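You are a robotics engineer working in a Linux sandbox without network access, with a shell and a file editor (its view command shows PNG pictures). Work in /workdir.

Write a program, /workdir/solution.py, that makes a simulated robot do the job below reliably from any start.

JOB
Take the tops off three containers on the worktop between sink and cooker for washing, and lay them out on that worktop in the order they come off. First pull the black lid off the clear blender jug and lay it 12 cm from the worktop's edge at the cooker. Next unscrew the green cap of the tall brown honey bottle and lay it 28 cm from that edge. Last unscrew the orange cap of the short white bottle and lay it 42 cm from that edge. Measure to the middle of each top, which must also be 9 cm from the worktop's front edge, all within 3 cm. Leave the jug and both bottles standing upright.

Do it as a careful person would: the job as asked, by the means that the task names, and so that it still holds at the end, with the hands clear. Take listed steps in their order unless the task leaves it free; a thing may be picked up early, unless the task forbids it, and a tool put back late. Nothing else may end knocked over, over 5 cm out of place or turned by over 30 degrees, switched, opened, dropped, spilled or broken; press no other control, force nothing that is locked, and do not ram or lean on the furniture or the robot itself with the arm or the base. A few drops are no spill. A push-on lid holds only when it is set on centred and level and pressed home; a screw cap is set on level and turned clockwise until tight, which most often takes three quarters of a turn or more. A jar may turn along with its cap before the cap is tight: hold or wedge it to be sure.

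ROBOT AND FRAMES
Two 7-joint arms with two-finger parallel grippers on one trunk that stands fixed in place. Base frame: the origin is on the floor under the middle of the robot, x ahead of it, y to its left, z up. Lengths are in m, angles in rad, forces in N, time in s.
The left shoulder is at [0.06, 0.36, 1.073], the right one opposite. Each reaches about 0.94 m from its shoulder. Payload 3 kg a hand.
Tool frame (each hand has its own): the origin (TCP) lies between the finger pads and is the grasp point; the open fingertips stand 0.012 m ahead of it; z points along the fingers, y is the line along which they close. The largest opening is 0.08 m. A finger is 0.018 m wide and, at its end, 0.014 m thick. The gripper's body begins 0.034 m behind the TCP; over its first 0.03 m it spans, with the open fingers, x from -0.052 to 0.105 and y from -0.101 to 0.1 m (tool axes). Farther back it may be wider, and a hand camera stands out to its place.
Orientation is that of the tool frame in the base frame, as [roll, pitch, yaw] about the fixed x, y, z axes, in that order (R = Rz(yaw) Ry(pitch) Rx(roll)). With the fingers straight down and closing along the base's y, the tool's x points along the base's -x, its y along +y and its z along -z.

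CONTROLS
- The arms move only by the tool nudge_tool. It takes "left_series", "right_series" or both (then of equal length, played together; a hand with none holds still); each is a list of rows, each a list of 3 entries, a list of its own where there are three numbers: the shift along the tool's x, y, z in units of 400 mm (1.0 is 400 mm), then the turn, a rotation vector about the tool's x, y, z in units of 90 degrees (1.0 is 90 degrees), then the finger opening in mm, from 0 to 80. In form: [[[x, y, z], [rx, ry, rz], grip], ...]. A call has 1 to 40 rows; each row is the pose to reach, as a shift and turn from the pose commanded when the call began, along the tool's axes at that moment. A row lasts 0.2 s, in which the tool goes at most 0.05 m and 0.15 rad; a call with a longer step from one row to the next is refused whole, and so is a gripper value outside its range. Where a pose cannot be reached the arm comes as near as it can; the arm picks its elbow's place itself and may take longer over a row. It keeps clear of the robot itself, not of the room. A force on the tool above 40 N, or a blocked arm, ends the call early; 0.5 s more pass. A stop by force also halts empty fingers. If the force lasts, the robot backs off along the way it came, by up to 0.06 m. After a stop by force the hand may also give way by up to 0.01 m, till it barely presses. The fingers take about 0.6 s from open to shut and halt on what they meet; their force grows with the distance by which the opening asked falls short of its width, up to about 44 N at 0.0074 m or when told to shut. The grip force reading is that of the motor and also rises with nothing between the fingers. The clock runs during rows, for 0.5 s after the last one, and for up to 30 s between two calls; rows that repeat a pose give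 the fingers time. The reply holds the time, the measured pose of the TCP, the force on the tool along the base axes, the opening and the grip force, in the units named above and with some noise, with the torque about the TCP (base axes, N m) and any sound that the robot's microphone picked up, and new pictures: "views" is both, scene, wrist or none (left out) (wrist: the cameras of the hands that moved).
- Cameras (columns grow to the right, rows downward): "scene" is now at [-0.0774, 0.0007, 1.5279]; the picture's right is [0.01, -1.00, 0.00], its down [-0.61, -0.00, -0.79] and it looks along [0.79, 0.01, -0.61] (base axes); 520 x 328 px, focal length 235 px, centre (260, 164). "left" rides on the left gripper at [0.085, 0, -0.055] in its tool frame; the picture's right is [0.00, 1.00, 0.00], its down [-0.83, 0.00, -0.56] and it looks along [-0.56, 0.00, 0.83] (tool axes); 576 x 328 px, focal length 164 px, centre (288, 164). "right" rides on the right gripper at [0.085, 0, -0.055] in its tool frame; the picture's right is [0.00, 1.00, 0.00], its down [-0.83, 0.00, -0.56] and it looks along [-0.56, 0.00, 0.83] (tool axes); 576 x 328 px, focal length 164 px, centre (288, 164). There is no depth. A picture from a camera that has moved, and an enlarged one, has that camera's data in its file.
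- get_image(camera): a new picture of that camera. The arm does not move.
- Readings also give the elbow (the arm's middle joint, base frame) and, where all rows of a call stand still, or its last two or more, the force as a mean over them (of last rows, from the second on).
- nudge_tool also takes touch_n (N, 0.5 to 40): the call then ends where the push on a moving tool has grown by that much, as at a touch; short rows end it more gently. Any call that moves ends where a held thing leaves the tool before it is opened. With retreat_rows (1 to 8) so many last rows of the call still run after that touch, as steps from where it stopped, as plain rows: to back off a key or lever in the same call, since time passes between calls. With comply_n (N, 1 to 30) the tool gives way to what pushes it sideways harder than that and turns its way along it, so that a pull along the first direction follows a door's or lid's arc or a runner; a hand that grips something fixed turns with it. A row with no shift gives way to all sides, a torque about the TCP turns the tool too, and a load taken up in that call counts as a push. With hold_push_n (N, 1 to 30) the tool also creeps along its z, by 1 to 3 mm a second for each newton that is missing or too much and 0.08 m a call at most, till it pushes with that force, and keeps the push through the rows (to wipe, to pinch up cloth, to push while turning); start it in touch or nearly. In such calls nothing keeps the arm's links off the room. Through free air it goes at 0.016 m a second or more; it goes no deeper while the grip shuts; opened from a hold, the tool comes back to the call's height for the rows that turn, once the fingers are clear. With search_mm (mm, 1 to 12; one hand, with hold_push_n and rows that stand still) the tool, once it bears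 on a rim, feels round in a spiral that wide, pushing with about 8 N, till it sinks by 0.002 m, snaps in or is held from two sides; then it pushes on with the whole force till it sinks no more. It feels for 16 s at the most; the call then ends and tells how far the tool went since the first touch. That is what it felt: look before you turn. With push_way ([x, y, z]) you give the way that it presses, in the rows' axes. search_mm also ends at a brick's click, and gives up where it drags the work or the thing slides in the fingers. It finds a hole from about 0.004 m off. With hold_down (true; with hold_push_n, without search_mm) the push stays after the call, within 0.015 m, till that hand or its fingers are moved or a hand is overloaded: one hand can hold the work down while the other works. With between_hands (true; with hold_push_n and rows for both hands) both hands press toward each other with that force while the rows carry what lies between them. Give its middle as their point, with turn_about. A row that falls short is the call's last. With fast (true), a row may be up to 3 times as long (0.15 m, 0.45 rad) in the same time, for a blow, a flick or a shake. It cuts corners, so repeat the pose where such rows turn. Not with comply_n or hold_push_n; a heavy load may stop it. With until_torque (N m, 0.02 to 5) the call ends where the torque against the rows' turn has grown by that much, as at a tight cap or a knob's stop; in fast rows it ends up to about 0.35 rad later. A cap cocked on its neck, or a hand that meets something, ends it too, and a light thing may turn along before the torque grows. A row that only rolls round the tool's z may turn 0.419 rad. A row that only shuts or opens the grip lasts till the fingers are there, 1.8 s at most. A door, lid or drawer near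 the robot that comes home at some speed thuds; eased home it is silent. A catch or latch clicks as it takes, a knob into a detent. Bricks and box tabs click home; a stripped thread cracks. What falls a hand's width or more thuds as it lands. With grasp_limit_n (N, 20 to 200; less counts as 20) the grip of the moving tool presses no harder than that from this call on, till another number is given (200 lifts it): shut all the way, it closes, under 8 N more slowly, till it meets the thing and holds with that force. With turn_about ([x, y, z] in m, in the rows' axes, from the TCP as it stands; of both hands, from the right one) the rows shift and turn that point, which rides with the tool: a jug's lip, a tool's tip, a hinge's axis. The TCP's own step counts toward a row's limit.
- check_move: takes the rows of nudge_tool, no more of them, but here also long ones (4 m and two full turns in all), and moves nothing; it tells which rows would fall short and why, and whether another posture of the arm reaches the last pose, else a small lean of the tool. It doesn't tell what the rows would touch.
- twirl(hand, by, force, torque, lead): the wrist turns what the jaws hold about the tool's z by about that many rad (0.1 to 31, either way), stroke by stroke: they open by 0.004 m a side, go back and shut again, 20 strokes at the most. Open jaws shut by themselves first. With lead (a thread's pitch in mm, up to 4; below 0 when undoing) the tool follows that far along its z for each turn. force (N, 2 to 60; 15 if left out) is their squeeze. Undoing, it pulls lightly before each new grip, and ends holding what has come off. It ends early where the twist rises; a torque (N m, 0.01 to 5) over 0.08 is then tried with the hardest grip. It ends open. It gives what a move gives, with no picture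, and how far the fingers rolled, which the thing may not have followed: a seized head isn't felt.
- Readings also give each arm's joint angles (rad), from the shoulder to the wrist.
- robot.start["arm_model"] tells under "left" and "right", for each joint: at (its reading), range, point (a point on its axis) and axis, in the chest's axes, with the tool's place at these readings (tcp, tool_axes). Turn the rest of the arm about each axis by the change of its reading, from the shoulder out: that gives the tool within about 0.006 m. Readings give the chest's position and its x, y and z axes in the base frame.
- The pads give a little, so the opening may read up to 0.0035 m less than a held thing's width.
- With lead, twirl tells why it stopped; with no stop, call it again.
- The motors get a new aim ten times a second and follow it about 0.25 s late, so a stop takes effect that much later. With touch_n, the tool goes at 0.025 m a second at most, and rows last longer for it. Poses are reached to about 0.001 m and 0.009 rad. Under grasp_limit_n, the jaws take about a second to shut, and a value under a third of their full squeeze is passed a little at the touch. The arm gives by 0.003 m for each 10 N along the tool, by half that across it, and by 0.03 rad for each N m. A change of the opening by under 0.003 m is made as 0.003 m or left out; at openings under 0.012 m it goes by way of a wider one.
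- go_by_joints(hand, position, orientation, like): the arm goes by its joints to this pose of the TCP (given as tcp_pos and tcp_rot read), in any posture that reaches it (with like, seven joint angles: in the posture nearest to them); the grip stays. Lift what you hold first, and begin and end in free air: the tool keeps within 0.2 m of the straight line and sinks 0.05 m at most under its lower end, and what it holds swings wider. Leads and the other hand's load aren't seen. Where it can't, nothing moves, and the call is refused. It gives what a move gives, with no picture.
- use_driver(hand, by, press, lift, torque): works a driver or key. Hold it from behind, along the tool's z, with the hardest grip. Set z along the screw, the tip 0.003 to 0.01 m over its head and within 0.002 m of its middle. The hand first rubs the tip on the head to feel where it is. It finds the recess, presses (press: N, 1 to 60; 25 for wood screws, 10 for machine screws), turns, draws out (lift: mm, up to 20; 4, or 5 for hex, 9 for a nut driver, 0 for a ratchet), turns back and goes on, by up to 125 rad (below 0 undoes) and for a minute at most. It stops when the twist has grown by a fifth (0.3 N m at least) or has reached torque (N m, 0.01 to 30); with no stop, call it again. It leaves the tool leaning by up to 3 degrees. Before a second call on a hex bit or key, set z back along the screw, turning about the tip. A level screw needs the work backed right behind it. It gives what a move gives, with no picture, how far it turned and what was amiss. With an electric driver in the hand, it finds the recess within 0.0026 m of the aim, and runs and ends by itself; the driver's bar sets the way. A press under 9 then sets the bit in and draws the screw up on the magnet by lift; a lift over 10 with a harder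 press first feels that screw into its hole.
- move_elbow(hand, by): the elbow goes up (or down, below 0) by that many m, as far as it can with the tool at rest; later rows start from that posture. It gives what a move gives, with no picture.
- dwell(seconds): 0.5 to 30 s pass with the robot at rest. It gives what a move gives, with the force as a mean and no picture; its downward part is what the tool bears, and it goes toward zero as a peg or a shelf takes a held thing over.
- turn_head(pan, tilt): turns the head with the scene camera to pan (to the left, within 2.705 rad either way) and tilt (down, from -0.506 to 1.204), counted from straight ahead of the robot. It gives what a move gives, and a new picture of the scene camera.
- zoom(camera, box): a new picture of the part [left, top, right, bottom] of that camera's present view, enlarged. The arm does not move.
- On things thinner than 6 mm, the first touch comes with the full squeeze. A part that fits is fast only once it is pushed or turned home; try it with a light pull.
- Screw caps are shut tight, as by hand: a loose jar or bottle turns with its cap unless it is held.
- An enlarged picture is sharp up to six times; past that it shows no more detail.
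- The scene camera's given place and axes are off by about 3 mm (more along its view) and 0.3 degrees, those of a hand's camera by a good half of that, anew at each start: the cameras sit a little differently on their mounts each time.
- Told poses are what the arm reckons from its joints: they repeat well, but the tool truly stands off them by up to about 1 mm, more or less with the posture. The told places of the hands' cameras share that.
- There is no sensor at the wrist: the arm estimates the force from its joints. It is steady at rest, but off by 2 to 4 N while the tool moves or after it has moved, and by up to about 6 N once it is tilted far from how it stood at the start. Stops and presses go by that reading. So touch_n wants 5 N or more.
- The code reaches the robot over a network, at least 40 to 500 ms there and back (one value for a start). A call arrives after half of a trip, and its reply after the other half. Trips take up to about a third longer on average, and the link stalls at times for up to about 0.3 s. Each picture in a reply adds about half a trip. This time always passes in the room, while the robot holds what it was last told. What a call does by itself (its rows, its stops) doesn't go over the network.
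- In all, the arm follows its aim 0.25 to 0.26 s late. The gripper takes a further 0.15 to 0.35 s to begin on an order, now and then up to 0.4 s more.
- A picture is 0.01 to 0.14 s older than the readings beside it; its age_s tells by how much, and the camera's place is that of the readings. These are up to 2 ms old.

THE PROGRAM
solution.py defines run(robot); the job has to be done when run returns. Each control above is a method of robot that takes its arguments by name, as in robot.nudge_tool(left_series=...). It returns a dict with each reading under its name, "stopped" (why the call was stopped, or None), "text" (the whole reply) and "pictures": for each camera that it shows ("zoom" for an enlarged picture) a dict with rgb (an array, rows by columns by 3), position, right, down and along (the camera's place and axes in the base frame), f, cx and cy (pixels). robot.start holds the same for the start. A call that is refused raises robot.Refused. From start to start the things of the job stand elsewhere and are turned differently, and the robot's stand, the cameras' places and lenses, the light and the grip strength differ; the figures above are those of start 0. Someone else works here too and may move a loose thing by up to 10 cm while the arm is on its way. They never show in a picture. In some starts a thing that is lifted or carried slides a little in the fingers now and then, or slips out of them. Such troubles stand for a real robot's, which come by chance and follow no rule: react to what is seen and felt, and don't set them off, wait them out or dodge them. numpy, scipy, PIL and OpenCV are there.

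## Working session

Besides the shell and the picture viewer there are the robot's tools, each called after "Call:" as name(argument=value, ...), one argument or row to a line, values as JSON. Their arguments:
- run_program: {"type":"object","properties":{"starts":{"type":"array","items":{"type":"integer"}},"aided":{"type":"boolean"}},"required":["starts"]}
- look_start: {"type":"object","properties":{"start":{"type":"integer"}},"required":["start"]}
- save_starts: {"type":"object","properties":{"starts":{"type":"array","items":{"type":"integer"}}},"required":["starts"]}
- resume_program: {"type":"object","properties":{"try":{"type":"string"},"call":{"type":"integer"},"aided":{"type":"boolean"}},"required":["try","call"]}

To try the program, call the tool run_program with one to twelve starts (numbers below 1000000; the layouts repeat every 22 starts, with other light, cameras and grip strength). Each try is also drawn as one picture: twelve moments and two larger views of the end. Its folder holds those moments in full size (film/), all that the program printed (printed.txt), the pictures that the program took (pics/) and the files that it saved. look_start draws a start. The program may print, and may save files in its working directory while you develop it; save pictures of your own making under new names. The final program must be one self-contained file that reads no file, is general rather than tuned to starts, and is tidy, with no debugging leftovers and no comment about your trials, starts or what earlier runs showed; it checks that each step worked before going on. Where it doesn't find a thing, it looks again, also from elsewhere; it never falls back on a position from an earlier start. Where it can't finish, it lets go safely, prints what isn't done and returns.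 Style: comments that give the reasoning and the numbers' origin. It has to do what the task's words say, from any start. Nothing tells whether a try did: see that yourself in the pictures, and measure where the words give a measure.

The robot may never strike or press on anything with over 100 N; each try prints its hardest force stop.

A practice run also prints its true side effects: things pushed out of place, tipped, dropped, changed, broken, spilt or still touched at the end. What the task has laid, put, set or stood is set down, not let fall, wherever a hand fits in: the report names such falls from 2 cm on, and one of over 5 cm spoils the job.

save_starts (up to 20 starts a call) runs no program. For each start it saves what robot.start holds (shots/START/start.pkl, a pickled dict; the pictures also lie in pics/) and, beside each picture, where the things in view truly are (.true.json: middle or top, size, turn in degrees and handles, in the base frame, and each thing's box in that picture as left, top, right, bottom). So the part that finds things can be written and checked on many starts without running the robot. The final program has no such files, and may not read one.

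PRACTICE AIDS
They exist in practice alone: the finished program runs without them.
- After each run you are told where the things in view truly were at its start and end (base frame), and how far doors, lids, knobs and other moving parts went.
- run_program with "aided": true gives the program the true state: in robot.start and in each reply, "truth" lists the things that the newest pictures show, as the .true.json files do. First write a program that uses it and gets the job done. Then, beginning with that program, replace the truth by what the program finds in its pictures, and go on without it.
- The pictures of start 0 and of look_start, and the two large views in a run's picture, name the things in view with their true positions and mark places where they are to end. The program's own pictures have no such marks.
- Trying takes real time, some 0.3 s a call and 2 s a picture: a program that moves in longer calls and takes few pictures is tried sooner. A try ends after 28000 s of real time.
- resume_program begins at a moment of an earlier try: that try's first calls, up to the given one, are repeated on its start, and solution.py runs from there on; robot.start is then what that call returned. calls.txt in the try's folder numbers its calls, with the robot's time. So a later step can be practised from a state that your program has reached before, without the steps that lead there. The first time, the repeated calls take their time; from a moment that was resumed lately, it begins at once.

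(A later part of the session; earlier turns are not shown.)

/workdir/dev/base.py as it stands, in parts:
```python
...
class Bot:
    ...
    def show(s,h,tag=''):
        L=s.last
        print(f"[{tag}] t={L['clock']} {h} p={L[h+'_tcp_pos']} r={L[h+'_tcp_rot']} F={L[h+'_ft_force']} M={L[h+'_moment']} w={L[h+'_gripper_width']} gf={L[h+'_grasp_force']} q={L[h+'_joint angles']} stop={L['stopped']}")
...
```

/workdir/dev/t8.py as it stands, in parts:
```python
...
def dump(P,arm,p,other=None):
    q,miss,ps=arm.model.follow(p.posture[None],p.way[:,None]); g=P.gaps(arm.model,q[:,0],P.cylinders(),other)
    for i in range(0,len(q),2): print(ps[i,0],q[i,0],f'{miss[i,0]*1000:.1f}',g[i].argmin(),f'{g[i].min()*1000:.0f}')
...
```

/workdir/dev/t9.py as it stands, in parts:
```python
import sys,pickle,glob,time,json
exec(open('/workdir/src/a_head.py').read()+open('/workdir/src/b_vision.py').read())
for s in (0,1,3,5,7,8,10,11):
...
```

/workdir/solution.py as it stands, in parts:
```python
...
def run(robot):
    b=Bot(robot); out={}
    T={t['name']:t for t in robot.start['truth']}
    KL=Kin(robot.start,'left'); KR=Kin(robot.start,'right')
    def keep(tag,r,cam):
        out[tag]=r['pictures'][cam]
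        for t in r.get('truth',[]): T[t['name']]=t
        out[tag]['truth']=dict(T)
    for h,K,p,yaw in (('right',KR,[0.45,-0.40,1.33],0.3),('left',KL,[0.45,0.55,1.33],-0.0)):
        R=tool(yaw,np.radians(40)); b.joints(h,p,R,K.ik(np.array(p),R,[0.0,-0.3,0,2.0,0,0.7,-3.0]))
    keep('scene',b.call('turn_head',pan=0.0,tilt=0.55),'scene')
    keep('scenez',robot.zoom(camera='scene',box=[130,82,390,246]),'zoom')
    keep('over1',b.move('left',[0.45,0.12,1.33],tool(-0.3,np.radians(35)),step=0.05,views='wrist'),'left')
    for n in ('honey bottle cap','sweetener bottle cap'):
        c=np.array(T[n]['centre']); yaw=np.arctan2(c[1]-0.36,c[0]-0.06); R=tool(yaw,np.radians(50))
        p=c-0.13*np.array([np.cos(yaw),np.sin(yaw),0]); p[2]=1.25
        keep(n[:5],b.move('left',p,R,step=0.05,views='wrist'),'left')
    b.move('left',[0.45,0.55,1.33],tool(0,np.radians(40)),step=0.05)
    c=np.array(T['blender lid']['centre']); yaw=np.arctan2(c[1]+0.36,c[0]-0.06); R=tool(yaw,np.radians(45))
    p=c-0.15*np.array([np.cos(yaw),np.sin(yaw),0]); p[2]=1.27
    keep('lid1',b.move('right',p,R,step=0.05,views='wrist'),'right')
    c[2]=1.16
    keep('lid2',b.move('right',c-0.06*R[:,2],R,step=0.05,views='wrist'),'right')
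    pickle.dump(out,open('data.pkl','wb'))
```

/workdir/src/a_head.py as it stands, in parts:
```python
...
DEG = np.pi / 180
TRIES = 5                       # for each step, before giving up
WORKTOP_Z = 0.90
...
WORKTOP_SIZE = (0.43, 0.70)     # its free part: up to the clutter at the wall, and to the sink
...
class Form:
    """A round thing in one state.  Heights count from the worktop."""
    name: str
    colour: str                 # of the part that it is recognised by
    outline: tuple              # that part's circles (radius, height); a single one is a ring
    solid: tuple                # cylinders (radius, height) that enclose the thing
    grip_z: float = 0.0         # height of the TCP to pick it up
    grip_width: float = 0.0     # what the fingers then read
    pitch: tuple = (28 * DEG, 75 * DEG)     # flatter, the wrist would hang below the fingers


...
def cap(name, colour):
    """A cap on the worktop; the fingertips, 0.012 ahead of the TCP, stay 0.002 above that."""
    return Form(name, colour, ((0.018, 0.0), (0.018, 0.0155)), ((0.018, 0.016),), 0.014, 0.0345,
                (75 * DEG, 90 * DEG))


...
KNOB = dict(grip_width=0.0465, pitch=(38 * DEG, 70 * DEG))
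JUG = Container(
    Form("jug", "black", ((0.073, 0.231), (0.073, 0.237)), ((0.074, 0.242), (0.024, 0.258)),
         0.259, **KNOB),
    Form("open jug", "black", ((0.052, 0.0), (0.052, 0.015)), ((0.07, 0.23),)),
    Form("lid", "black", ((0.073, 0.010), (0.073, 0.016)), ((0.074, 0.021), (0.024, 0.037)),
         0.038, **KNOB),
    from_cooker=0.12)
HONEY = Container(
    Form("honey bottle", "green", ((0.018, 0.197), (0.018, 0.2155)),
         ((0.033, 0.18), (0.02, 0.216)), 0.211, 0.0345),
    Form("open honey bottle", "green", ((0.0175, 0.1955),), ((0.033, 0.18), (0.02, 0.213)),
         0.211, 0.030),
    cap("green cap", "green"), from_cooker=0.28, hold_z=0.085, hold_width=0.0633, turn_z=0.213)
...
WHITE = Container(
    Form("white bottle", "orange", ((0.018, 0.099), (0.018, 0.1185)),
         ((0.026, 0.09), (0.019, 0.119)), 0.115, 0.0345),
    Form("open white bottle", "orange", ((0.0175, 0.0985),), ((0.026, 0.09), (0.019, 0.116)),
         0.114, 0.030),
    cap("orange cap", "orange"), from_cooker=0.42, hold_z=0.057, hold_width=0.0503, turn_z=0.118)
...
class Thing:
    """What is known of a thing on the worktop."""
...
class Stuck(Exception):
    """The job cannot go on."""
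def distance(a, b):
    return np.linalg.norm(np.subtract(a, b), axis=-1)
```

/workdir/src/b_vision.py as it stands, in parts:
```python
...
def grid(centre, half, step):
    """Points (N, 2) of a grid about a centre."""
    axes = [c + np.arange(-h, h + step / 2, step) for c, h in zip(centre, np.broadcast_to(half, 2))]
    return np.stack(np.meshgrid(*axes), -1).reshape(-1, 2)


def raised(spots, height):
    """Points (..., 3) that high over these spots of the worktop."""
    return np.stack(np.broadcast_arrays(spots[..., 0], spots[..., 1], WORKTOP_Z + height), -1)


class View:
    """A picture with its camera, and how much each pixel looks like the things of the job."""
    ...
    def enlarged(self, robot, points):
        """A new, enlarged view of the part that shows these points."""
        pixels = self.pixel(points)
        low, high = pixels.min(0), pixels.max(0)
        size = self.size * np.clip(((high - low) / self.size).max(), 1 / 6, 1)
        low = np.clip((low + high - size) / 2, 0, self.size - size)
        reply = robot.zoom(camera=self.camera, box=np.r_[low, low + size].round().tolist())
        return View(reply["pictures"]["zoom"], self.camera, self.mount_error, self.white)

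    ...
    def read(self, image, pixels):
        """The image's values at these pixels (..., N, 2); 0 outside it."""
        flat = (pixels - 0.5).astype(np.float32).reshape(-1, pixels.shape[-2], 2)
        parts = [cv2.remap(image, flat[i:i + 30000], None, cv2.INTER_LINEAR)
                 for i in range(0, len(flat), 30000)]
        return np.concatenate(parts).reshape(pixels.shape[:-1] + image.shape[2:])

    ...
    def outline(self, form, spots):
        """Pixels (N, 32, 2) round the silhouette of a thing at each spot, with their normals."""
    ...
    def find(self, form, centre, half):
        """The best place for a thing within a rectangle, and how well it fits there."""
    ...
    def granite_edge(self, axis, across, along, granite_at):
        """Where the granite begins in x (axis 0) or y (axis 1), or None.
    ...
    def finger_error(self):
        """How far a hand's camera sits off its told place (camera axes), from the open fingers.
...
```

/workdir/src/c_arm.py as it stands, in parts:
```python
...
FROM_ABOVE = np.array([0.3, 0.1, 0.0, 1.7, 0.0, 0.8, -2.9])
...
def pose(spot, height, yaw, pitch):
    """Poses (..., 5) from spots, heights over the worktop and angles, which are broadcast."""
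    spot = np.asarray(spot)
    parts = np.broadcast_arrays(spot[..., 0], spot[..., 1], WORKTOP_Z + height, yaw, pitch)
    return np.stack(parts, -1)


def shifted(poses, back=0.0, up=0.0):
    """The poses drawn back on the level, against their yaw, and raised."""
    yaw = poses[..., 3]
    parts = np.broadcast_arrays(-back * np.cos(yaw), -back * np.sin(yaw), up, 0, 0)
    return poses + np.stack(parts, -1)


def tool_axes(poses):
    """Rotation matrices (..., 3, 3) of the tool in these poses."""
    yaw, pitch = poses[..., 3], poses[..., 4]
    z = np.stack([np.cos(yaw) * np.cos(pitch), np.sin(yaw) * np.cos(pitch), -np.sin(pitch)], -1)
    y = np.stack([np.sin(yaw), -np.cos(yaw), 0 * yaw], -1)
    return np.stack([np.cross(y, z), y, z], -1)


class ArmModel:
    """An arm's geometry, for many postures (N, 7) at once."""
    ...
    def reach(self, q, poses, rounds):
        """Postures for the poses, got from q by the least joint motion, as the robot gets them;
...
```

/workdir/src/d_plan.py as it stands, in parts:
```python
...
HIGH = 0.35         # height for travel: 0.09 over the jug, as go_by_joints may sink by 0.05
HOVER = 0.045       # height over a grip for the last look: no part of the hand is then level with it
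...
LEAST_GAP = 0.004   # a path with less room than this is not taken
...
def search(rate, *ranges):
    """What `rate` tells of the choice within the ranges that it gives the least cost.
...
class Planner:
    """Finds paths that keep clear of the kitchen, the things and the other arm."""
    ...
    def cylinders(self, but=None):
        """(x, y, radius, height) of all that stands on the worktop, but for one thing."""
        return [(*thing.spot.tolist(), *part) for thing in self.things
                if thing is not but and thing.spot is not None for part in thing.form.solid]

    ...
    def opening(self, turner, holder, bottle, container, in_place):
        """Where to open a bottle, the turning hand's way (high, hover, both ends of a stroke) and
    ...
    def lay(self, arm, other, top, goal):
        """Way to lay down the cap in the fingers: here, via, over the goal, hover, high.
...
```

```bash
cd /workdir && cat > src/c2_exec.py <<'E'


class Arm:
    """Moves one of the robot's arms and reads it."""

    def __init__(self, robot, side, readings):
        self.robot, self.side, self.readings = robot, side, readings
        self.model = ArmModel(robot.start, side)
        self.shoulder = self.model.points[0, :2]
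        self.aim = np.zeros(5)      # the commanded pose, from which rows count
        self.opening = 80
        self.aside = False          # out of the other arm's way
        self.finger_errors = []
        self.view(robot.start)

    @property
    def q(self):
        return np.array(self.readings[f"{self.side}_joint angles"])

    def call(self, control, **arguments):
        reply = getattr(self.robot, control)(**arguments)
        self.readings.update(reply)
        return reply

    def view(self, reply=None):
        """What the hand's camera sees.  The first views of the open fingers calibrate it."""
        picture = (reply or self.call("get_image", camera=self.side))["pictures"][self.side]
        if len(self.finger_errors) < 5 and self.width() > 0.079:
            error = View(picture, self.side).finger_error()
            self.finger_errors += [] if error is None else [error]
        return View(picture, self.side, np.median(self.finger_errors or [np.zeros(3)], 0))

    def width(self):
        return self.readings[f"{self.side}_gripper_width"]

    def holds(self, width):
        return self.opening == 0 and abs(self.width() - width) < 0.004

    def grip(self, opening):
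        self.opening = opening
        self.call("nudge_tool", **{f"{self.side}_series": [[[0, 0, 0], [0, 0, 0], opening]] * 2})

    def resume_from_readings(self):
        """After a stop the commanded pose is where the tool got to."""
        axes = Rotation.from_euler("xyz", self.readings[f"{self.side}_tcp_rot"]).as_matrix()
        turn = np.arctan2(axes[0, 1], -axes[1, 1]) - self.aim[3]
        self.aim = np.r_[self.readings[f"{self.side}_tcp_pos"],
                         self.aim[3] + (turn + np.pi) % (2 * np.pi) - np.pi,
                         np.arctan2(-axes[2, 2], axes[2, 0])]

    def move(self, *way, speed=0.2, **options):
        """Go straight through the poses; tell whether the hand got to the last without a stop."""
        self.aside = False
        poses = [self.aim]
        for end in way:     # a row lasts 0.2 s and may turn 0.15 rad
            change = end - poses[-1]
            count = max(np.linalg.norm(change[:3]) / (0.2 * speed), np.linalg.norm(change[3:]) / 0.14)
            poses += list(np.linspace(poses[-1], end, 2 + int(count))[1:])
        for first in range(1, len(poses), 20):      # so that a call turns by less than half a turn
            part, axes = np.array(poses[first:first + 20]), tool_axes(self.aim)
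            shifts = (part[:, :3] - self.aim[:3]) @ axes / 0.4
            turns = Rotation.from_matrix(axes.T @ tool_axes(part)).as_rotvec() / (90 * DEG)
            rows = [[s, t, self.opening] for s, t in zip(shifts.tolist(), turns.tolist())]
            reply = self.call("nudge_tool", **{f"{self.side}_series": rows}, **options)
            self.aim = part[-1]
            if reply["stopped"] or distance(reply[f"{self.side}_tcp_pos"], self.aim[:3]) > 0.01:
                self.resume_from_readings()
                return False
        return True

    def feel(self, end, speed=0.025):
        """Move gently; tell whether nothing was met.  The force reading wanders by 4 N."""
        return self.move(end, speed=speed, touch_n=8)

    def swing(self, end, posture=None):
        """Go by the joints to a pose in free air."""
        if posture is None:
            posture = self.model.reach(FROM_ABOVE[None], end[None], 30)[0][0]
        with warnings.catch_warnings():     # a level hand's roll and yaw are one angle
            warnings.simplefilter("ignore")
            angles = Rotation.from_matrix(tool_axes(end)).as_euler("xyz")
        reply = self.call("go_by_joints", hand=self.side, position=end[:3].tolist(),
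                          orientation=angles.tolist(), like=posture.tolist())
        self.aim, self.aside = end, False
        if reply["stopped"]:
            self.resume_from_readings()
            raise Stuck(f"the {self.side} arm is blocked")

    def park(self):
        """Wait high up at the side, where the head's camera can see past the arm."""
        if not self.aside:
            inward = self.model.inward
            self.swing(pose((0.42, -0.5 * inward), 0.43, 0.2 * inward, 40 * DEG))
            self.aside = True
E
cat > src/e_job.py <<'E'


# ----------------------------------------------------------------------------------- the job

class Job:
    def __init__(self, robot):
        readings = dict(robot.start)
        self.robot = robot
        self.left, self.right = Arm(robot, "left", readings), Arm(robot, "right", readings)
        self.containers = {kind: Thing(kind.closed) for kind in (JUG, HONEY, WHITE)}
        self.tops, self.homes = {}, {}
        self.things = list(self.containers.values())     # all that stands on the worktop
        self.planner = None

    # Looking.

    def head_view(self, tilt=0.55):
        """The head's enlarged view of the space that the arms reach at the worktop's height."""
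        reply = self.left.call("turn_head", pan=0.0, tilt=tilt)
        space = np.array([(0.7, -0.45, 0.9), (0.7, 0.45, 0.9), (0.48, 0, 0.88), (0.95, 0, 1.17)])
        return View(reply["pictures"]["scene"], "scene").enlarged(self.robot, space)

    def find_corner(self):
        """Find the worktop's front corner at the cooker: roughly with the head, starting from
        the jug, which stands near it; then closely with the hand."""
        for tilt in (0.55, 0.7, 0.4):
            view = self.head_view(tilt)
            x, y = view.find(JUG.closed, (0.85, 0.0), (0.3, 0.5))[0]
            front = view.granite_edge(0, (x - 0.45, x - 0.05), (y, y + 0.4), (x - 0.12, y + 0.15))
            side = front and view.granite_edge(1, (y - 0.4, y + 0.05), (front + 0.02, front + 0.18),
                                               (front + 0.08, y + 0.1))
            if not side:
                continue
            self.right.swing(pose((front - 0.08, side + 0.1), HIGH, 0.2, 40 * DEG))
            close, granite = self.right.view(), (front + 0.08, side + 0.15)
            corner = (
                close.granite_edge(0, (front - 0.04, front + 0.04), (side + 0.03, side + 0.35), granite),
                close.granite_edge(1, (side - 0.04, side + 0.04), (front + 0.02, front + 0.18), granite))
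            if None not in corner:
                self.planner = Planner(np.array(corner), self.things)
                self.notice(view)
                self.notice(close)
                return
            self.right.park()
        raise Stuck("the worktop's edges were not found")

    def notice(self, view, things=None):
        """Update the things' places from a view; return those that it shows."""
        size, seen = np.array(WORKTOP_SIZE), []
        for thing in things or self.things:
            score = 0.0
            if thing.spot is not None:
                spot, score = view.find(thing.form, thing.spot, 0.025)
            if score < thing.form.least_fit:
                # Elsewhere the fit has to be better: it may just be hidden where it was.
                spot, score = view.find(thing.form, self.planner.corner + size / 2, size / 2 + 0.02)
                score /= 1.2
            if score >= thing.form.least_fit:
                doubt = view.doubt(raised(spot, thing.form.outline[-1][1]))
                if doubt < 1.3 * thing.doubt or distance(spot, thing.spot) > doubt + thing.doubt:
                    thing.spot, thing.doubt = spot, doubt
                seen.append(thing)
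        return seen

    def look(self, arm, target):
        """Look at all things, and closely at one, with a hand; tell whether that one is seen."""
        view = arm.view()
        seen = self.notice(view)
        if target.spot is not None and target.form.outline[0][0] < 0.03:
            about = raised(grid(target.spot, 0.045, 0.09), target.form.outline[-1][1])
            seen += self.notice(view.enlarged(self.robot, about), [target])
        return target in seen

    def search_for(self, thing):
        """Look for a thing afresh: with the head, and with each hand from two places."""
        last_known = thing.spot, thing.doubt
        thing.doubt = np.inf
        self.left.park()
        self.right.park()
        self.notice(self.head_view())
        views = [(self.left, -0.06, 0.52), (self.right, -0.06, 0.12),
                 (self.left, 0.1, 0.42), (self.right, 0.1, 0.26)]
        if thing.spot is not None:
            views.sort(key=lambda view: distance(self.planner.corner + view[1:], thing.spot))
        for arm, *spot in views:
            self.other(arm).park()
            arm.swing(pose(self.planner.corner + spot, HIGH, 0.0, 42 * DEG))
            if self.look(arm, thing):
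                return
        thing.spot, thing.doubt = last_known
        raise Stuck(f"the {thing.form.name} is not to be seen upright on the worktop")

    def spots(self):
        return np.array([thing.spot for thing in self.things])

    def unchanged(self, arm, target, planned):
        """Look; tell whether the target is seen, and all stands within 0.01 of where planned."""
        if not self.look(arm, target):
            target.doubt = np.inf
            return False
        return distance(self.spots(), planned).max() < 0.01

    def make_sure_of(self, thing):
        if thing.doubt > 0.02:
            self.search_for(thing)

    # Moving.

    def other(self, arm):
        return self.right if arm is self.left else self.left

    def let_go(self, arm):
        """Open the hand and raise it clear of everything."""
        arm.grip(80)
        arm.move(*self.planner.retreat(arm).way[1:], speed=0.12)

    def set_down(self, arm, thing, goal, way_up):
        """Lower the load from just over the goal till it stands, let go, look at it and leave."""
        floor = pose(goal, thing.form.grip_z - 0.006, *arm.aim[3:])
        # A touch too high up is only the force reading's wander, unless it comes again.
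        if not arm.feel(floor, 0.012) and arm.aim[2] > floor[2] + 0.011:
            arm.feel(floor, 0.012)
        arm.grip(80)
        thing.spot, thing.doubt = goal, np.inf
        arm.move(way_up[0], speed=0.08)
        self.look(arm, thing)
        arm.move(*way_up[1:])

    def take_off(self, kind):
        """Book a container as open; return its top."""
        container = self.containers[kind]
        container.form = kind.opened
        self.tops[kind] = Thing(kind.top, container.spot)
        return self.tops[kind]

    def carry(self, thing, goal):
        """Try once to carry a thing, or the jug's lid, to the goal."""
        form = JUG.top if thing.form is JUG.closed else thing.form
        for arm in sorted((self.left, self.right),
                          key=lambda arm: distance([thing.spot, goal], arm.shoulder).max()):
            self.other(arm).park()
            plan = self.planner.carry(arm, self.other(arm), thing, form, goal)
            if plan.gap > LEAST_GAP:
                break
        else:
            raise Stuck(f"there is no room to carry the {form.name}")
        high, hover, grip, lifted, via, over, *way_up = plan.way
        planned = self.spots()

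        def aimed(planned_pose):
            return np.r_[planned_pose[:2] + thing.spot - grip[:2], planned_pose[2:]]

        arm.swing(high, plan.posture)
        if not self.unchanged(arm, thing, planned):
            return
        if arm.move(aimed(hover), speed=0.15) and self.unchanged(arm, thing, planned):
            if arm.feel(aimed(grip)):
                arm.grip(0)
        if not arm.holds(form.grip_width):
            self.let_go(arm)
            self.unchanged(arm, thing, planned)
            return

        self.homes.setdefault(thing, thing.spot)
        load = thing if form is thing.form else self.take_off(JUG)
        if load not in self.things:
            self.things.append(load)
        if (arm.move(aimed(lifted), speed=0.04) and arm.holds(form.grip_width)
                and arm.move(via, over, speed=0.12) and arm.holds(form.grip_width)):
            self.set_down(arm, load, goal, way_up)
        else:
            self.recover(arm, load)

    def recover(self, arm, load):
        """After a carry was stopped: put down what is still held, and look where it is."""
        if arm.holds(load.form.grip_width):
            arm.feel(pose(arm.aim[:2], load.form.grip_z - 0.006, *arm.aim[3:]))
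        load.spot, load.doubt = arm.aim[:2], np.inf
        self.let_go(arm)
        self.look(arm, load)

    def bring(self, thing, goal, within):
        """Carry a thing until it is seen at the goal."""
        for _ in range(TRIES):
            self.make_sure_of(thing)
            if distance(thing.spot, goal) < within:
                return
            self.carry(thing, goal)
        raise Stuck(f"the {thing.form.name} did not get to its place")

    # Opening.

    def pull_lid(self):
        jug = self.containers[JUG]
        for _ in range(TRIES):
            self.make_sure_of(jug)
            self.carry(jug, self.planner.goal(JUG))
            if jug.form is JUG.opened:
                return
        raise Stuck("the lid did not come off")

    def open_bottle(self, kind):
        """Get the bottle to where both hands can work, unscrew it and lay down the cap."""
        bottle, turner, holder = self.containers[kind], self.left, self.right
        for _ in range(2 * TRIES):
            self.make_sure_of(bottle)
            holder.park()
            _, turning, holding = self.planner.opening(turner, holder, bottle, kind, True)
            gap = min(turning.gap, holding.gap)
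            if gap < 3 * LEAST_GAP:
                spot, *plans = self.planner.opening(turner, holder, bottle, kind, False)
                if min(plan.gap for plan in plans) > max(gap + LEAST_GAP, LEAST_GAP):
                    self.carry(bottle, spot)
                    continue
            if gap < LEAST_GAP:
                raise Stuck(f"there is no room to open the {kind.closed.name}")
            if self.unscrew(kind, turning, holding):
                return self.lay_cap(kind)
        raise Stuck(f"the {kind.top.name} did not come off")

    def unscrew(self, kind, turning, holding):
        """Hold the bottle and turn its cap off; tell whether the turning hand has it."""
        bottle, turner, holder = self.containers[kind], self.left, self.right
        high, hover, start, end = turning.way
        rest, abreast, near, hold = holding.way
        planned = self.spots()

        def aimed(planned_pose):
            return np.r_[planned_pose[:2] + bottle.spot - start[:2], planned_pose[2:]]

        turner.swing(high, turning.posture)
        if not self.unchanged(turner, bottle, planned):
            return False
        holder.swing(rest, holding.posture)
        came_off = False
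        if (turner.move(aimed(hover), speed=0.15) and self.unchanged(turner, bottle, planned)
                and holder.move(abreast, aimed(near), speed=0.15)
                and self.unchanged(turner, bottle, planned) and holder.feel(aimed(hold))):
            holder.grip(0)
            # The grip has centred the bottle between its fingers, so look once more.
            bottle.doubt *= 2
            if holder.holds(kind.hold_width) and self.unchanged(turner, bottle, planned):
                turner.grip(52)
                came_off = turner.feel(aimed(start)) and self.turn_cap(kind, end[3] - start[3])
        if came_off:
            self.take_off(kind)
            turner.move(shifted(turner.aim, up=0.03), speed=0.05)
        else:
            self.let_go(turner)
        holder.grip(80)
        came_in = np.linalg.norm(holder.aim[:3] - rest[:3]) > 0.01
        if came_in:
            holder.move(shifted(holder.aim, 0.07), speed=0.08)
            holder.move(abreast, rest)
        holder.aside = True
        return came_off

    def turn_cap(self, kind, stroke):
        """Turn the cap anticlockwise, grip by grip, till it lifts freely; tell whether it did."""
        turner, start = self.left, self.left.aim
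        for count in range(1, 25):
            turner.grip(0)
            if not (turner.holds(kind.top.grip_width) and self.right.holds(kind.hold_width)):
                break
            # The cap rises 0.003 a turn; a cap that does not follow must not be left behind.
            end = start + (0, 0, min(0.003 * count * stroke / (2 * np.pi), 0.003), stroke, 0)
            if not turner.move(end):
                break
            # No cap comes off in less than three quarters of a turn.
            if count * stroke > 1.5 * np.pi:
                if turner.feel(shifted(end, up=0.012), 0.012):
                    return turner.holds(kind.top.grip_width)
                turner.move(end)
            turner.grip(52)
            turner.move(end - (0, 0, 0, stroke, 0))
        return False

    def lay_cap(self, kind):
        arm, top, goal = self.left, self.tops[kind], self.planner.goal(kind)
        plan = self.planner.lay(arm, self.right, kind.top, goal)
        _, via, over, *way_up = plan.way
        self.things.append(top)
        if (arm.holds(kind.top.grip_width) and plan.gap > 0 and arm.move(via, over, speed=0.15)
                and arm.holds(kind.top.grip_width)):
            self.set_down(arm, top, goal, way_up)
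        else:
            self.recover(arm, top)

    def run(self):
        self.left.park()
        self.right.park()
        self.find_corner()
        for thing in self.things:
            self.make_sure_of(thing)
        for kind, container in self.containers.items():
            if kind is JUG:
                self.pull_lid()
            else:
                self.open_bottle(kind)
            self.bring(self.tops[kind], self.planner.goal(kind), 0.012)
            if kind is not JUG and container in self.homes:
                self.bring(container, self.homes[container], 0.02)


def run(robot):
    job = Job(robot)
    try:
        job.run()
    except (Stuck, robot.Refused) as reason:
        print(f"Not done: {reason}.")
E
python - <<'E'
p='/workdir/src/a_head.py'; s=open(p).read()
s=s.replace('''    grip_z: float = 0.0 ''','''    least_fit: float            # the share of that outline that has to be seen
    grip_z: float = 0.0 ''')
s=s.replace("((0.018, 0.016),), 0.014, 0.0345,\n                (75 * DEG, 90 * DEG))","((0.018, 0.016),), 0.5, 0.016,\n                0.0345, (45 * DEG, 90 * DEG))")
s=s.replace("         0.259, **KNOB","         0.4, 0.259, **KNOB").replace("         0.038, **KNOB","         0.4, 0.038, **KNOB").replace("((0.07, 0.23),)),","((0.07, 0.23),), 0.55),")
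s=s.replace("(0.02, 0.216)), 0.211","(0.02, 0.216)), 0.5, 0.211").replace("         0.211, 0.030","         0.25, 0.211, 0.030").replace("(0.019, 0.119)), 0.115","(0.019, 0.119)), 0.5, 0.115").replace("         0.114, 0.030","         0.25, 0.114, 0.030").replace("((0.0175, 0.","((0.0165, 0.")
open(p,'w').write(s)
p='/workdir/src/d_plan.py'; s=open(p).read()
s+='''
    def retreat(self, arm):
        """Way up from wherever the open hand is: here, hover, high."""
        def rate(back):
            rise = max(WORKTOP_Z + HIGH - arm.aim[2], 0)
            way = [arm.aim, shifted(arm.aim, back / 5, min(HOVER, rise)), shifted(arm.aim, back, rise)]
            return self.rate(arm, arm.q, way, self.cylinders(), swing=False)

        return search(rate, (0, 0.2))[0]
'''
open(p,'w').write(s)
E
cat > dev/hook.py <<'E'

# ---- dev hook
import builtins, pickle, time as _time
_log = open('log.txt', 'a')
def log(*a): builtins.print(*a, file=_log); _log.flush()
TRUE = {}
NAMES = {'jug':'blender lid','lid':'blender lid','open jug':'blender jug','honey bottle':'honey bottle cap','open honey bottle':'honey bottle','green cap':'honey bottle cap','white bottle':'sweetener bottle cap','open white bottle':'sweetener bottle','orange cap':'sweetener bottle cap'}
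def _f(v, n): return ' '.join(f'%.{n}f' % x for x in v)
def _truth(r):
    for t in r.get('truth') or []:
        if 'centre' in t:
            o = TRUE.get(t['name'])
            if o is None or np.abs(np.subtract(o['centre'], t['centre'])).max() > 0.004 or abs(o['tilt'] - t['tilt']) > 3: log('      TRUE', t['name'], t['centre'], t['yaw'], t['tilt'])
        TRUE[t['name']] = t
def _true_xy(form):
    t = TRUE.get(NAMES[form.name])
    if t is None: return None
    c = np.array(t['centre'][:2])
    if form.name == 'open jug': c = c - 0.027 * np.array([np.cos(t['yaw'] * DEG), np.sin(t['yaw'] * DEG)])
    return c
_call = Arm.call; _n = [0]
def call(self, control, **a):
    t = _time.time()
    try: r = _call(self, control, **a)
    except Exception as e: log('REFUSED', control, e); raise
    _truth(r); h = self.side; L = self.readings
    if control not in ('get_image', 'turn_head'):
        rows = a.get(h + '_series', [])
        log(f"{L['clock']:6.1f} {h[0]} {control[:5]}{len(rows):2d}{'T' if 'touch_n' in a else ' '} p={_f(L[h+'_tcp_pos'],4)} F={_f(L[h+'_ft_force'],0)} oF={_f(L[('left' if h=='right' else 'right')+'_ft_force'],0)} w={L[h+'_gripper_width']} g={L[h+'_grasp_force']} q={_f(L[h+'_joint angles'],2)}", (r['stopped'] or '')[:150], *[l for l in r['text'].split('\n') if 'sound' in l.lower() or 'heard' in l.lower()])
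        if control == 'go_by_joints' and np.abs(self.q - a['like']).max() > 0.05: log('      POSTURE wanted', _f(a['like'], 2))
    return r
Arm.call = call
_vinit = View.__init__; SAVED = []
def vinit(self, picture, camera, mount_error=(0, 0, 0), white=None):
    _vinit(self, picture, camera, mount_error, white); self.picture = picture; self.zoomed = white is not None
View.__init__ = vinit
_notice = Job.notice
def notice(self, view, things=None):
    before = [(t.form, t.spot, t.doubt) for t in self.things]
    seen = _notice(self, view, things); out = []
    for t, b in zip(self.things, before):
        if things and t not in things: continue
        c = _true_xy(t.form); sc = view.find(t.form, t.spot, 0.01)[1] if t.spot is not None else 0
        e = '?' if t.spot is None else _f(t.spot, 3) if c is None else _f((t.spot - c) * 1000, 0)
        out.append(f"{t.form.name}{'*' if t.spot is not b[1] else '' if t in seen else '-'}[{e}|{sc:.2f}|{t.doubt*1000:.0f}]")
    log('      see', view.camera[0] + ('Z' if view.zoomed else ''), *out)
    if TRUE and SAVE: SAVED.append(dict(picture=view.picture, camera=view.camera, mount=view.mount_error, white=view.white, zoomed=view.zoomed, corner=self.planner.corner, things=[(t.form.name, _true_xy(t.form), TRUE.get(NAMES[t.form.name])) for t in self.things]))
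    return seen
Job.notice = notice
def _wrap(cls, name, show):
    f = getattr(cls, name)
    def g(self, *a, **k):
        t = _time.time(); r = f(self, *a, **k); log('   PLAN', name, show(r), f'{_time.time()-t:.0f}s'); return r
    setattr(cls, name, g)
_p = lambda p: f"gap={p.gap*1000:.0f} at={_f(p.way[2][:3],3)} yaw={p.way[2][3]/DEG:.0f} pitch={p.way[2][4]/DEG:.0f}"
for _k in ('carry', 'lay', 'retreat'): _wrap(Planner, _k, _p)
_wrap(Planner, 'opening', lambda r: _p(r[1]) + ' | ' + _p(r[2]))
def _trace(name):
    f = getattr(Job, name)
    def g(self, *a, **k):
        log('==', name, *[x.form.name if isinstance(x, Thing) else x.closed.name if isinstance(x, Container) else x.side if isinstance(x, Arm) else '' for x in a]); return f(self, *a, **k)
    setattr(Job, name, g)
for _k in ('carry', 'unscrew', 'lay_cap', 'recover', 'search_for', 'let_go'): _trace(_k)
_pinit = Planner.__init__
def pinit(self, corner, things):
    _pinit(self, corner, things); t = TRUE.get('sink worktop')
    log('   corner', _f(corner, 4), '' if t is None else _f((corner - t['top'][:2] + (0.21, 0.36)) * 1000, 0))
Planner.__init__ = pinit
_run = run
def run(robot):
    _truth(robot.start)
    try: _run(robot)
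    finally:
        if SAVED: pickle.dump(SAVED, open('views.pkl', 'wb'))
E
cat > dev/build.sh <<'E'
#!/bin/bash
# build.sh [dev|save]
cd /workdir; cat src/a_head.py src/b_vision.py src/c_arm.py src/c2_exec.py src/d_plan.py src/e_job.py > solution.py
if [ "$1" = dev ]; then echo "SAVE=False" >> solution.py; cat dev/hook.py >> solution.py; fi
if [ "$1" = save ]; then echo "SAVE=True" >> solution.py; cat dev/hook.py >> solution.py; fi
python -m py_compile solution.py && wc -l solution.py
E
chmod +x dev/build.sh; dev/build.sh save; df -h /workdir | tail -1
```

```text
1072 solution.py
/dev/vda        252G  1.6G   80G   2% /
```

Call:
run_program(
  starts=[4],
  aided=true,
)

```text
start 4: the program crashed; ended at 36 s after 18 calls; force stops 0; side effects: none; picture: runs/009_start4/film.png
truly, at the start (base frame, m): blender lid middle [0.85, -0.142, 1.14], turned -105.0 degrees; sink worktop top [0.78, 0.02, 0.9], turned -90.0 degrees; honey bottle middle [0.873, 0.166, 1.006], turned -70.0 degrees; honey bottle cap middle [0.873, 0.166, 1.108], turned -69.0 degrees; sweetener bottle middle [0.87, 0.274, 0.958], turned 19.0 degrees; sweetener bottle cap middle [0.87, 0.274, 1.011], turned 19.0 degrees; blender jug middle [0.85, -0.169, 1.015], turned -90.0 degrees
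truly, at the end (base frame, m): blender lid middle [0.85, -0.142, 1.14], turned -105.0 degrees; sink worktop top [0.78, 0.02, 0.9], turned -90.0 degrees; honey bottle middle [0.873, 0.166, 1.006], turned -70.0 degrees; honey bottle cap middle [0.873, 0.166, 1.108], turned -69.0 degrees; sweetener bottle middle [0.87, 0.274, 0.958], turned 19.0 degrees; sweetener bottle cap middle [0.87, 0.274, 1.011], turned 19.0 degrees; blender jug middle [0.85, -0.169, 1.015], turned -90.0 degrees; wooden block middle [1.036, -0.197, 0.987], turned -75.0 degrees; travel cup lid middle [1.06, -0.057, 1.014], turned -90.0 degrees; travel cup middle [1.06, -0.057, 0.954], turned -90.0 degrees; cutlery drawer middle [0.772, -0.016, 0.738], slid to 0.0 (shut 0.0, open 0.39)
truly, parts that move: cutlery drawer slides from 0 (shut) to 390 (open) mm: 0 at the start, 0 to 0 on the way, 0 at the end
Traceback (most recent call last):
  File "solution.py", line 1070, in run
    try: _run(robot)
         ~~~~^^^^^^^
  File "solution.py", line 995, in run
    job.run()
    ~~~~~~~^^
  File "solution.py", line 984, in run
    self.pull_lid()
    ~~~~~~~~~~~~~^^
  File "solution.py", line 884, in pull_lid
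    self.carry(jug, self.planner.goal(JUG))
    ~~~~~~~~~~^^^^^^^^^^^^^^^^^^^^^^^^^^^^^
  File "solution.py", line 1059, in g
    log('==', name, *[x.form.name if isinstance(x, Thing) else x.closed.name if isinstance(x, Container) else x.side if isinstance(x, Arm) else '' for x in a]); return f(self, *a, **k)
                                                                                                                                                                        ~^^^^^^^^^^^^^^^
  File "solution.py", line 844, in carry
    if arm.feel(aimed(grip)):
       ~~~~~~~~^^^^^^^^^^^^^
  File "solution.py", line 461, in feel
    return self.move(end, speed=speed, touch_n=8)
           ~~~~~~~~~^^^^^^^^^^^^^^^^^^^^^^^^^^^^^
  File "solution.py", line 452, in move
    reply = self.call("nudge_tool", **{f"{self.side}_series": rows}, **options)
  File "solution.py", line 1024, in call
    _truth(r); h = self.side; L = self.readings
    ~~~~~~^^^
  File "solution.py", line 1011, in _truth
    if o is None or np.abs(np.subtract(o['centre'], t['centre'])).max() > 0.004 or abs(o['tilt'] - t['tilt']) > 3: log('      TRUE', t['name'], t['centre'], t['yaw'], t['tilt'])
                                                                                                                                                             ~^^^^^^^
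KeyError: 'yaw'
```

```bash
cd /workdir && sed -i "s/        if 'centre' in t:/        if 'centre' in t and 'yaw' in t:/" dev/hook.py && cat runs/009_start4/log.txt | cut -c1-220; dev/build.sh save
```

```text
      TRUE blender lid [0.85, -0.142, 1.14] -105.0 0
      TRUE honey bottle [0.873, 0.166, 1.006] -70.0 0
      TRUE honey bottle cap [0.873, 0.166, 1.108] -69.0 0
      TRUE sweetener bottle [0.87, 0.274, 0.958] 19.0 0
      TRUE sweetener bottle cap [0.87, 0.274, 1.011] 19.0 0
      TRUE blender jug [0.85, -0.169, 1.015] -90.0 0
   6.1 l go_by 0  p=0.4202 0.5000 1.3302 F=-0 0 -2 oF=0 -1 -0 w=0.0799 g=0.1 q=0.13 -1.02 -0.43 2.48 -0.02 0.82 -3.61 
  12.1 r go_by 0  p=0.4199 -0.5001 1.3301 F=2 -1 -2 oF=1 1 -2 w=0.0799 g=0.1 q=0.12 -1.02 -0.43 2.48 -0.01 0.81 -3.61 
  15.2 r go_by 0  p=0.4885 -0.2338 1.2497 F=2 -2 -1 oF=-1 -1 -2 w=0.0799 g=0.0 q=0.30 -0.76 -0.02 2.65 -0.22 0.39 -2.89 
      POSTURE wanted 0.28 -0.76 0.01 2.65 -0.16 0.39 -2.94
   corner 0.5710 -0.3388 1 1
      see sZ jug*[2 1|0.75|33] honey bottle*[-2 4|0.92|33] white bottle*[1 4|0.96|30]
      see r jug*[1 1|0.45|8] honey bottle-[-2 4|0.30|33] white bottle*[1 5|0.95|12]
== search_for honey bottle
  17.9 r go_by 0  p=0.4198 -0.5002 1.3299 F=1 -0 -2 oF=-0 0 -2 w=0.0799 g=0.2 q=0.12 -1.02 -0.43 2.48 -0.01 0.82 -3.62 
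      see sZ jug[1 1|0.75|8] honey bottle*[-2 4|0.92|33] white bottle[1 5|0.96|12]
  21.9 l go_by 0  p=0.6713 0.0808 1.2504 F=2 2 -1 oF=2 -1 -2 w=0.0799 g=0.2 q=0.38 -0.01 0.08 1.90 -0.66 0.57 -2.24 
      see l jug*[2 -1|0.61|6] honey bottle*[-0 1|0.97|5] white bottle*[-1 1|0.99|5]
      see lZ honey bottle*[-1 0|0.97|5]
== carry jug 
  24.8 l go_by 0  p=0.4205 0.5000 1.3303 F=-0 1 -1 oF=1 -1 -2 w=0.0799 g=0.0 q=0.12 -1.02 -0.43 2.48 -0.01 0.82 -3.61 
   PLAN carry gap=17 at=0.852 -0.143 1.159 yaw=-15 pitch=57 3s
      TRUE travel cup lid [1.06, -0.057, 1.014] -90.0 0
      TRUE wooden block [1.036, -0.197, 0.987] -75.0 0
      TRUE travel cup [1.06, -0.057, 0.954] -90.0 0
  31.4 r go_by 0  p=0.7791 -0.1227 1.2495 F=3 -1 0 oF=-0 2 -1 w=0.0799 g=0.1 q=0.40 0.39 -0.02 1.26 -0.39 1.04 -2.38 
      see r jug*[-0 -2|0.94|3] honey bottle[-1 0|0.91|5] white bottle-[-1 1|0.43|5]
  33.1 r nudge 3  p=0.8300 -0.1386 1.2050 F=1 -3 0 oF=-0 -0 -0 w=0.0799 g=0.1 q=0.35 0.56 -0.02 1.11 -0.37 1.00 -2.42 
      see r jug*[-0 -2|0.78|3] honey bottle[-1 0|0.70|5] white bottle-[-1 1|0.22|5]
1072 solution.py
```

Call:
run_program(
  starts=[4],
  aided=true,
)

```text
start 4: the program ran to its end; ended at 244 s after 138 calls; force stops 0; side effects: sweetener was pushed out of place; picture: runs/010_start4/film.png
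truly, at the start (base frame, m): blender lid middle [0.85, -0.142, 1.14], turned -105.0 degrees; sink worktop top [0.78, 0.02, 0.9], turned -90.0 degrees; honey bottle middle [0.873, 0.166, 1.006], turned -70.0 degrees; honey bottle cap middle [0.873, 0.166, 1.108], turned -69.0 degrees; sweetener bottle middle [0.87, 0.274, 0.958], turned 19.0 degrees; sweetener bottle cap middle [0.87, 0.274, 1.011], turned 19.0 degrees; blender jug middle [0.85, -0.169, 1.015], turned -90.0 degrees
truly, at the end (base frame, m): blender lid middle [0.659, -0.218, 0.918], turned -110.0 degrees; sink worktop top [0.78, 0.02, 0.9], turned -90.0 degrees; honey bottle middle [0.869, 0.165, 1.006], turned -69.0 degrees; honey bottle cap middle [0.661, -0.058, 0.908], turned -56.0 degrees; sweetener bottle middle [0.665, 0.243, 0.958], turned 19.0 degrees; sweetener bottle cap middle [0.665, 0.243, 1.011], turned 19.0 degrees; front left burner knob middle [0.531, -0.43, 0.838], turned to 0.0 degrees (shut 0.0, open 160.0)
truly, parts that move: cutlery drawer slides from 0 (shut) to 390 (open) mm: 0 at the start, 0 to 0 on the way, 0 at the end; front left burner knob turns from 0 (shut) to 160 (open) degrees: 0 at the start, 0 to 0 on the way, 0 at the end; back left burner knob turns from 0 (shut) to 160 (open) degrees: 0 at the start, 0 to 0 on the way, 0 at the end; soap dispenser pump slides from 0 (shut) to 13 (open) mm: -0 at the start, -0 to -0 on the way, -0 at the end; cold tap turns from 0 (shut) to 70 (open) degrees: 0 at the start, 0 to 0 on the way, 0 at the end; utensil drawer slides from 0 (shut) to 390 (open) mm: 0 at the start, 0 to 0 on the way, 0 at the end; hot tap turns from 0 (shut) to 70 (open) degrees: 0 at the start, 0 to 0 on the way, 0 at the end
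Not done: there is no room to carry the white bottle.
```

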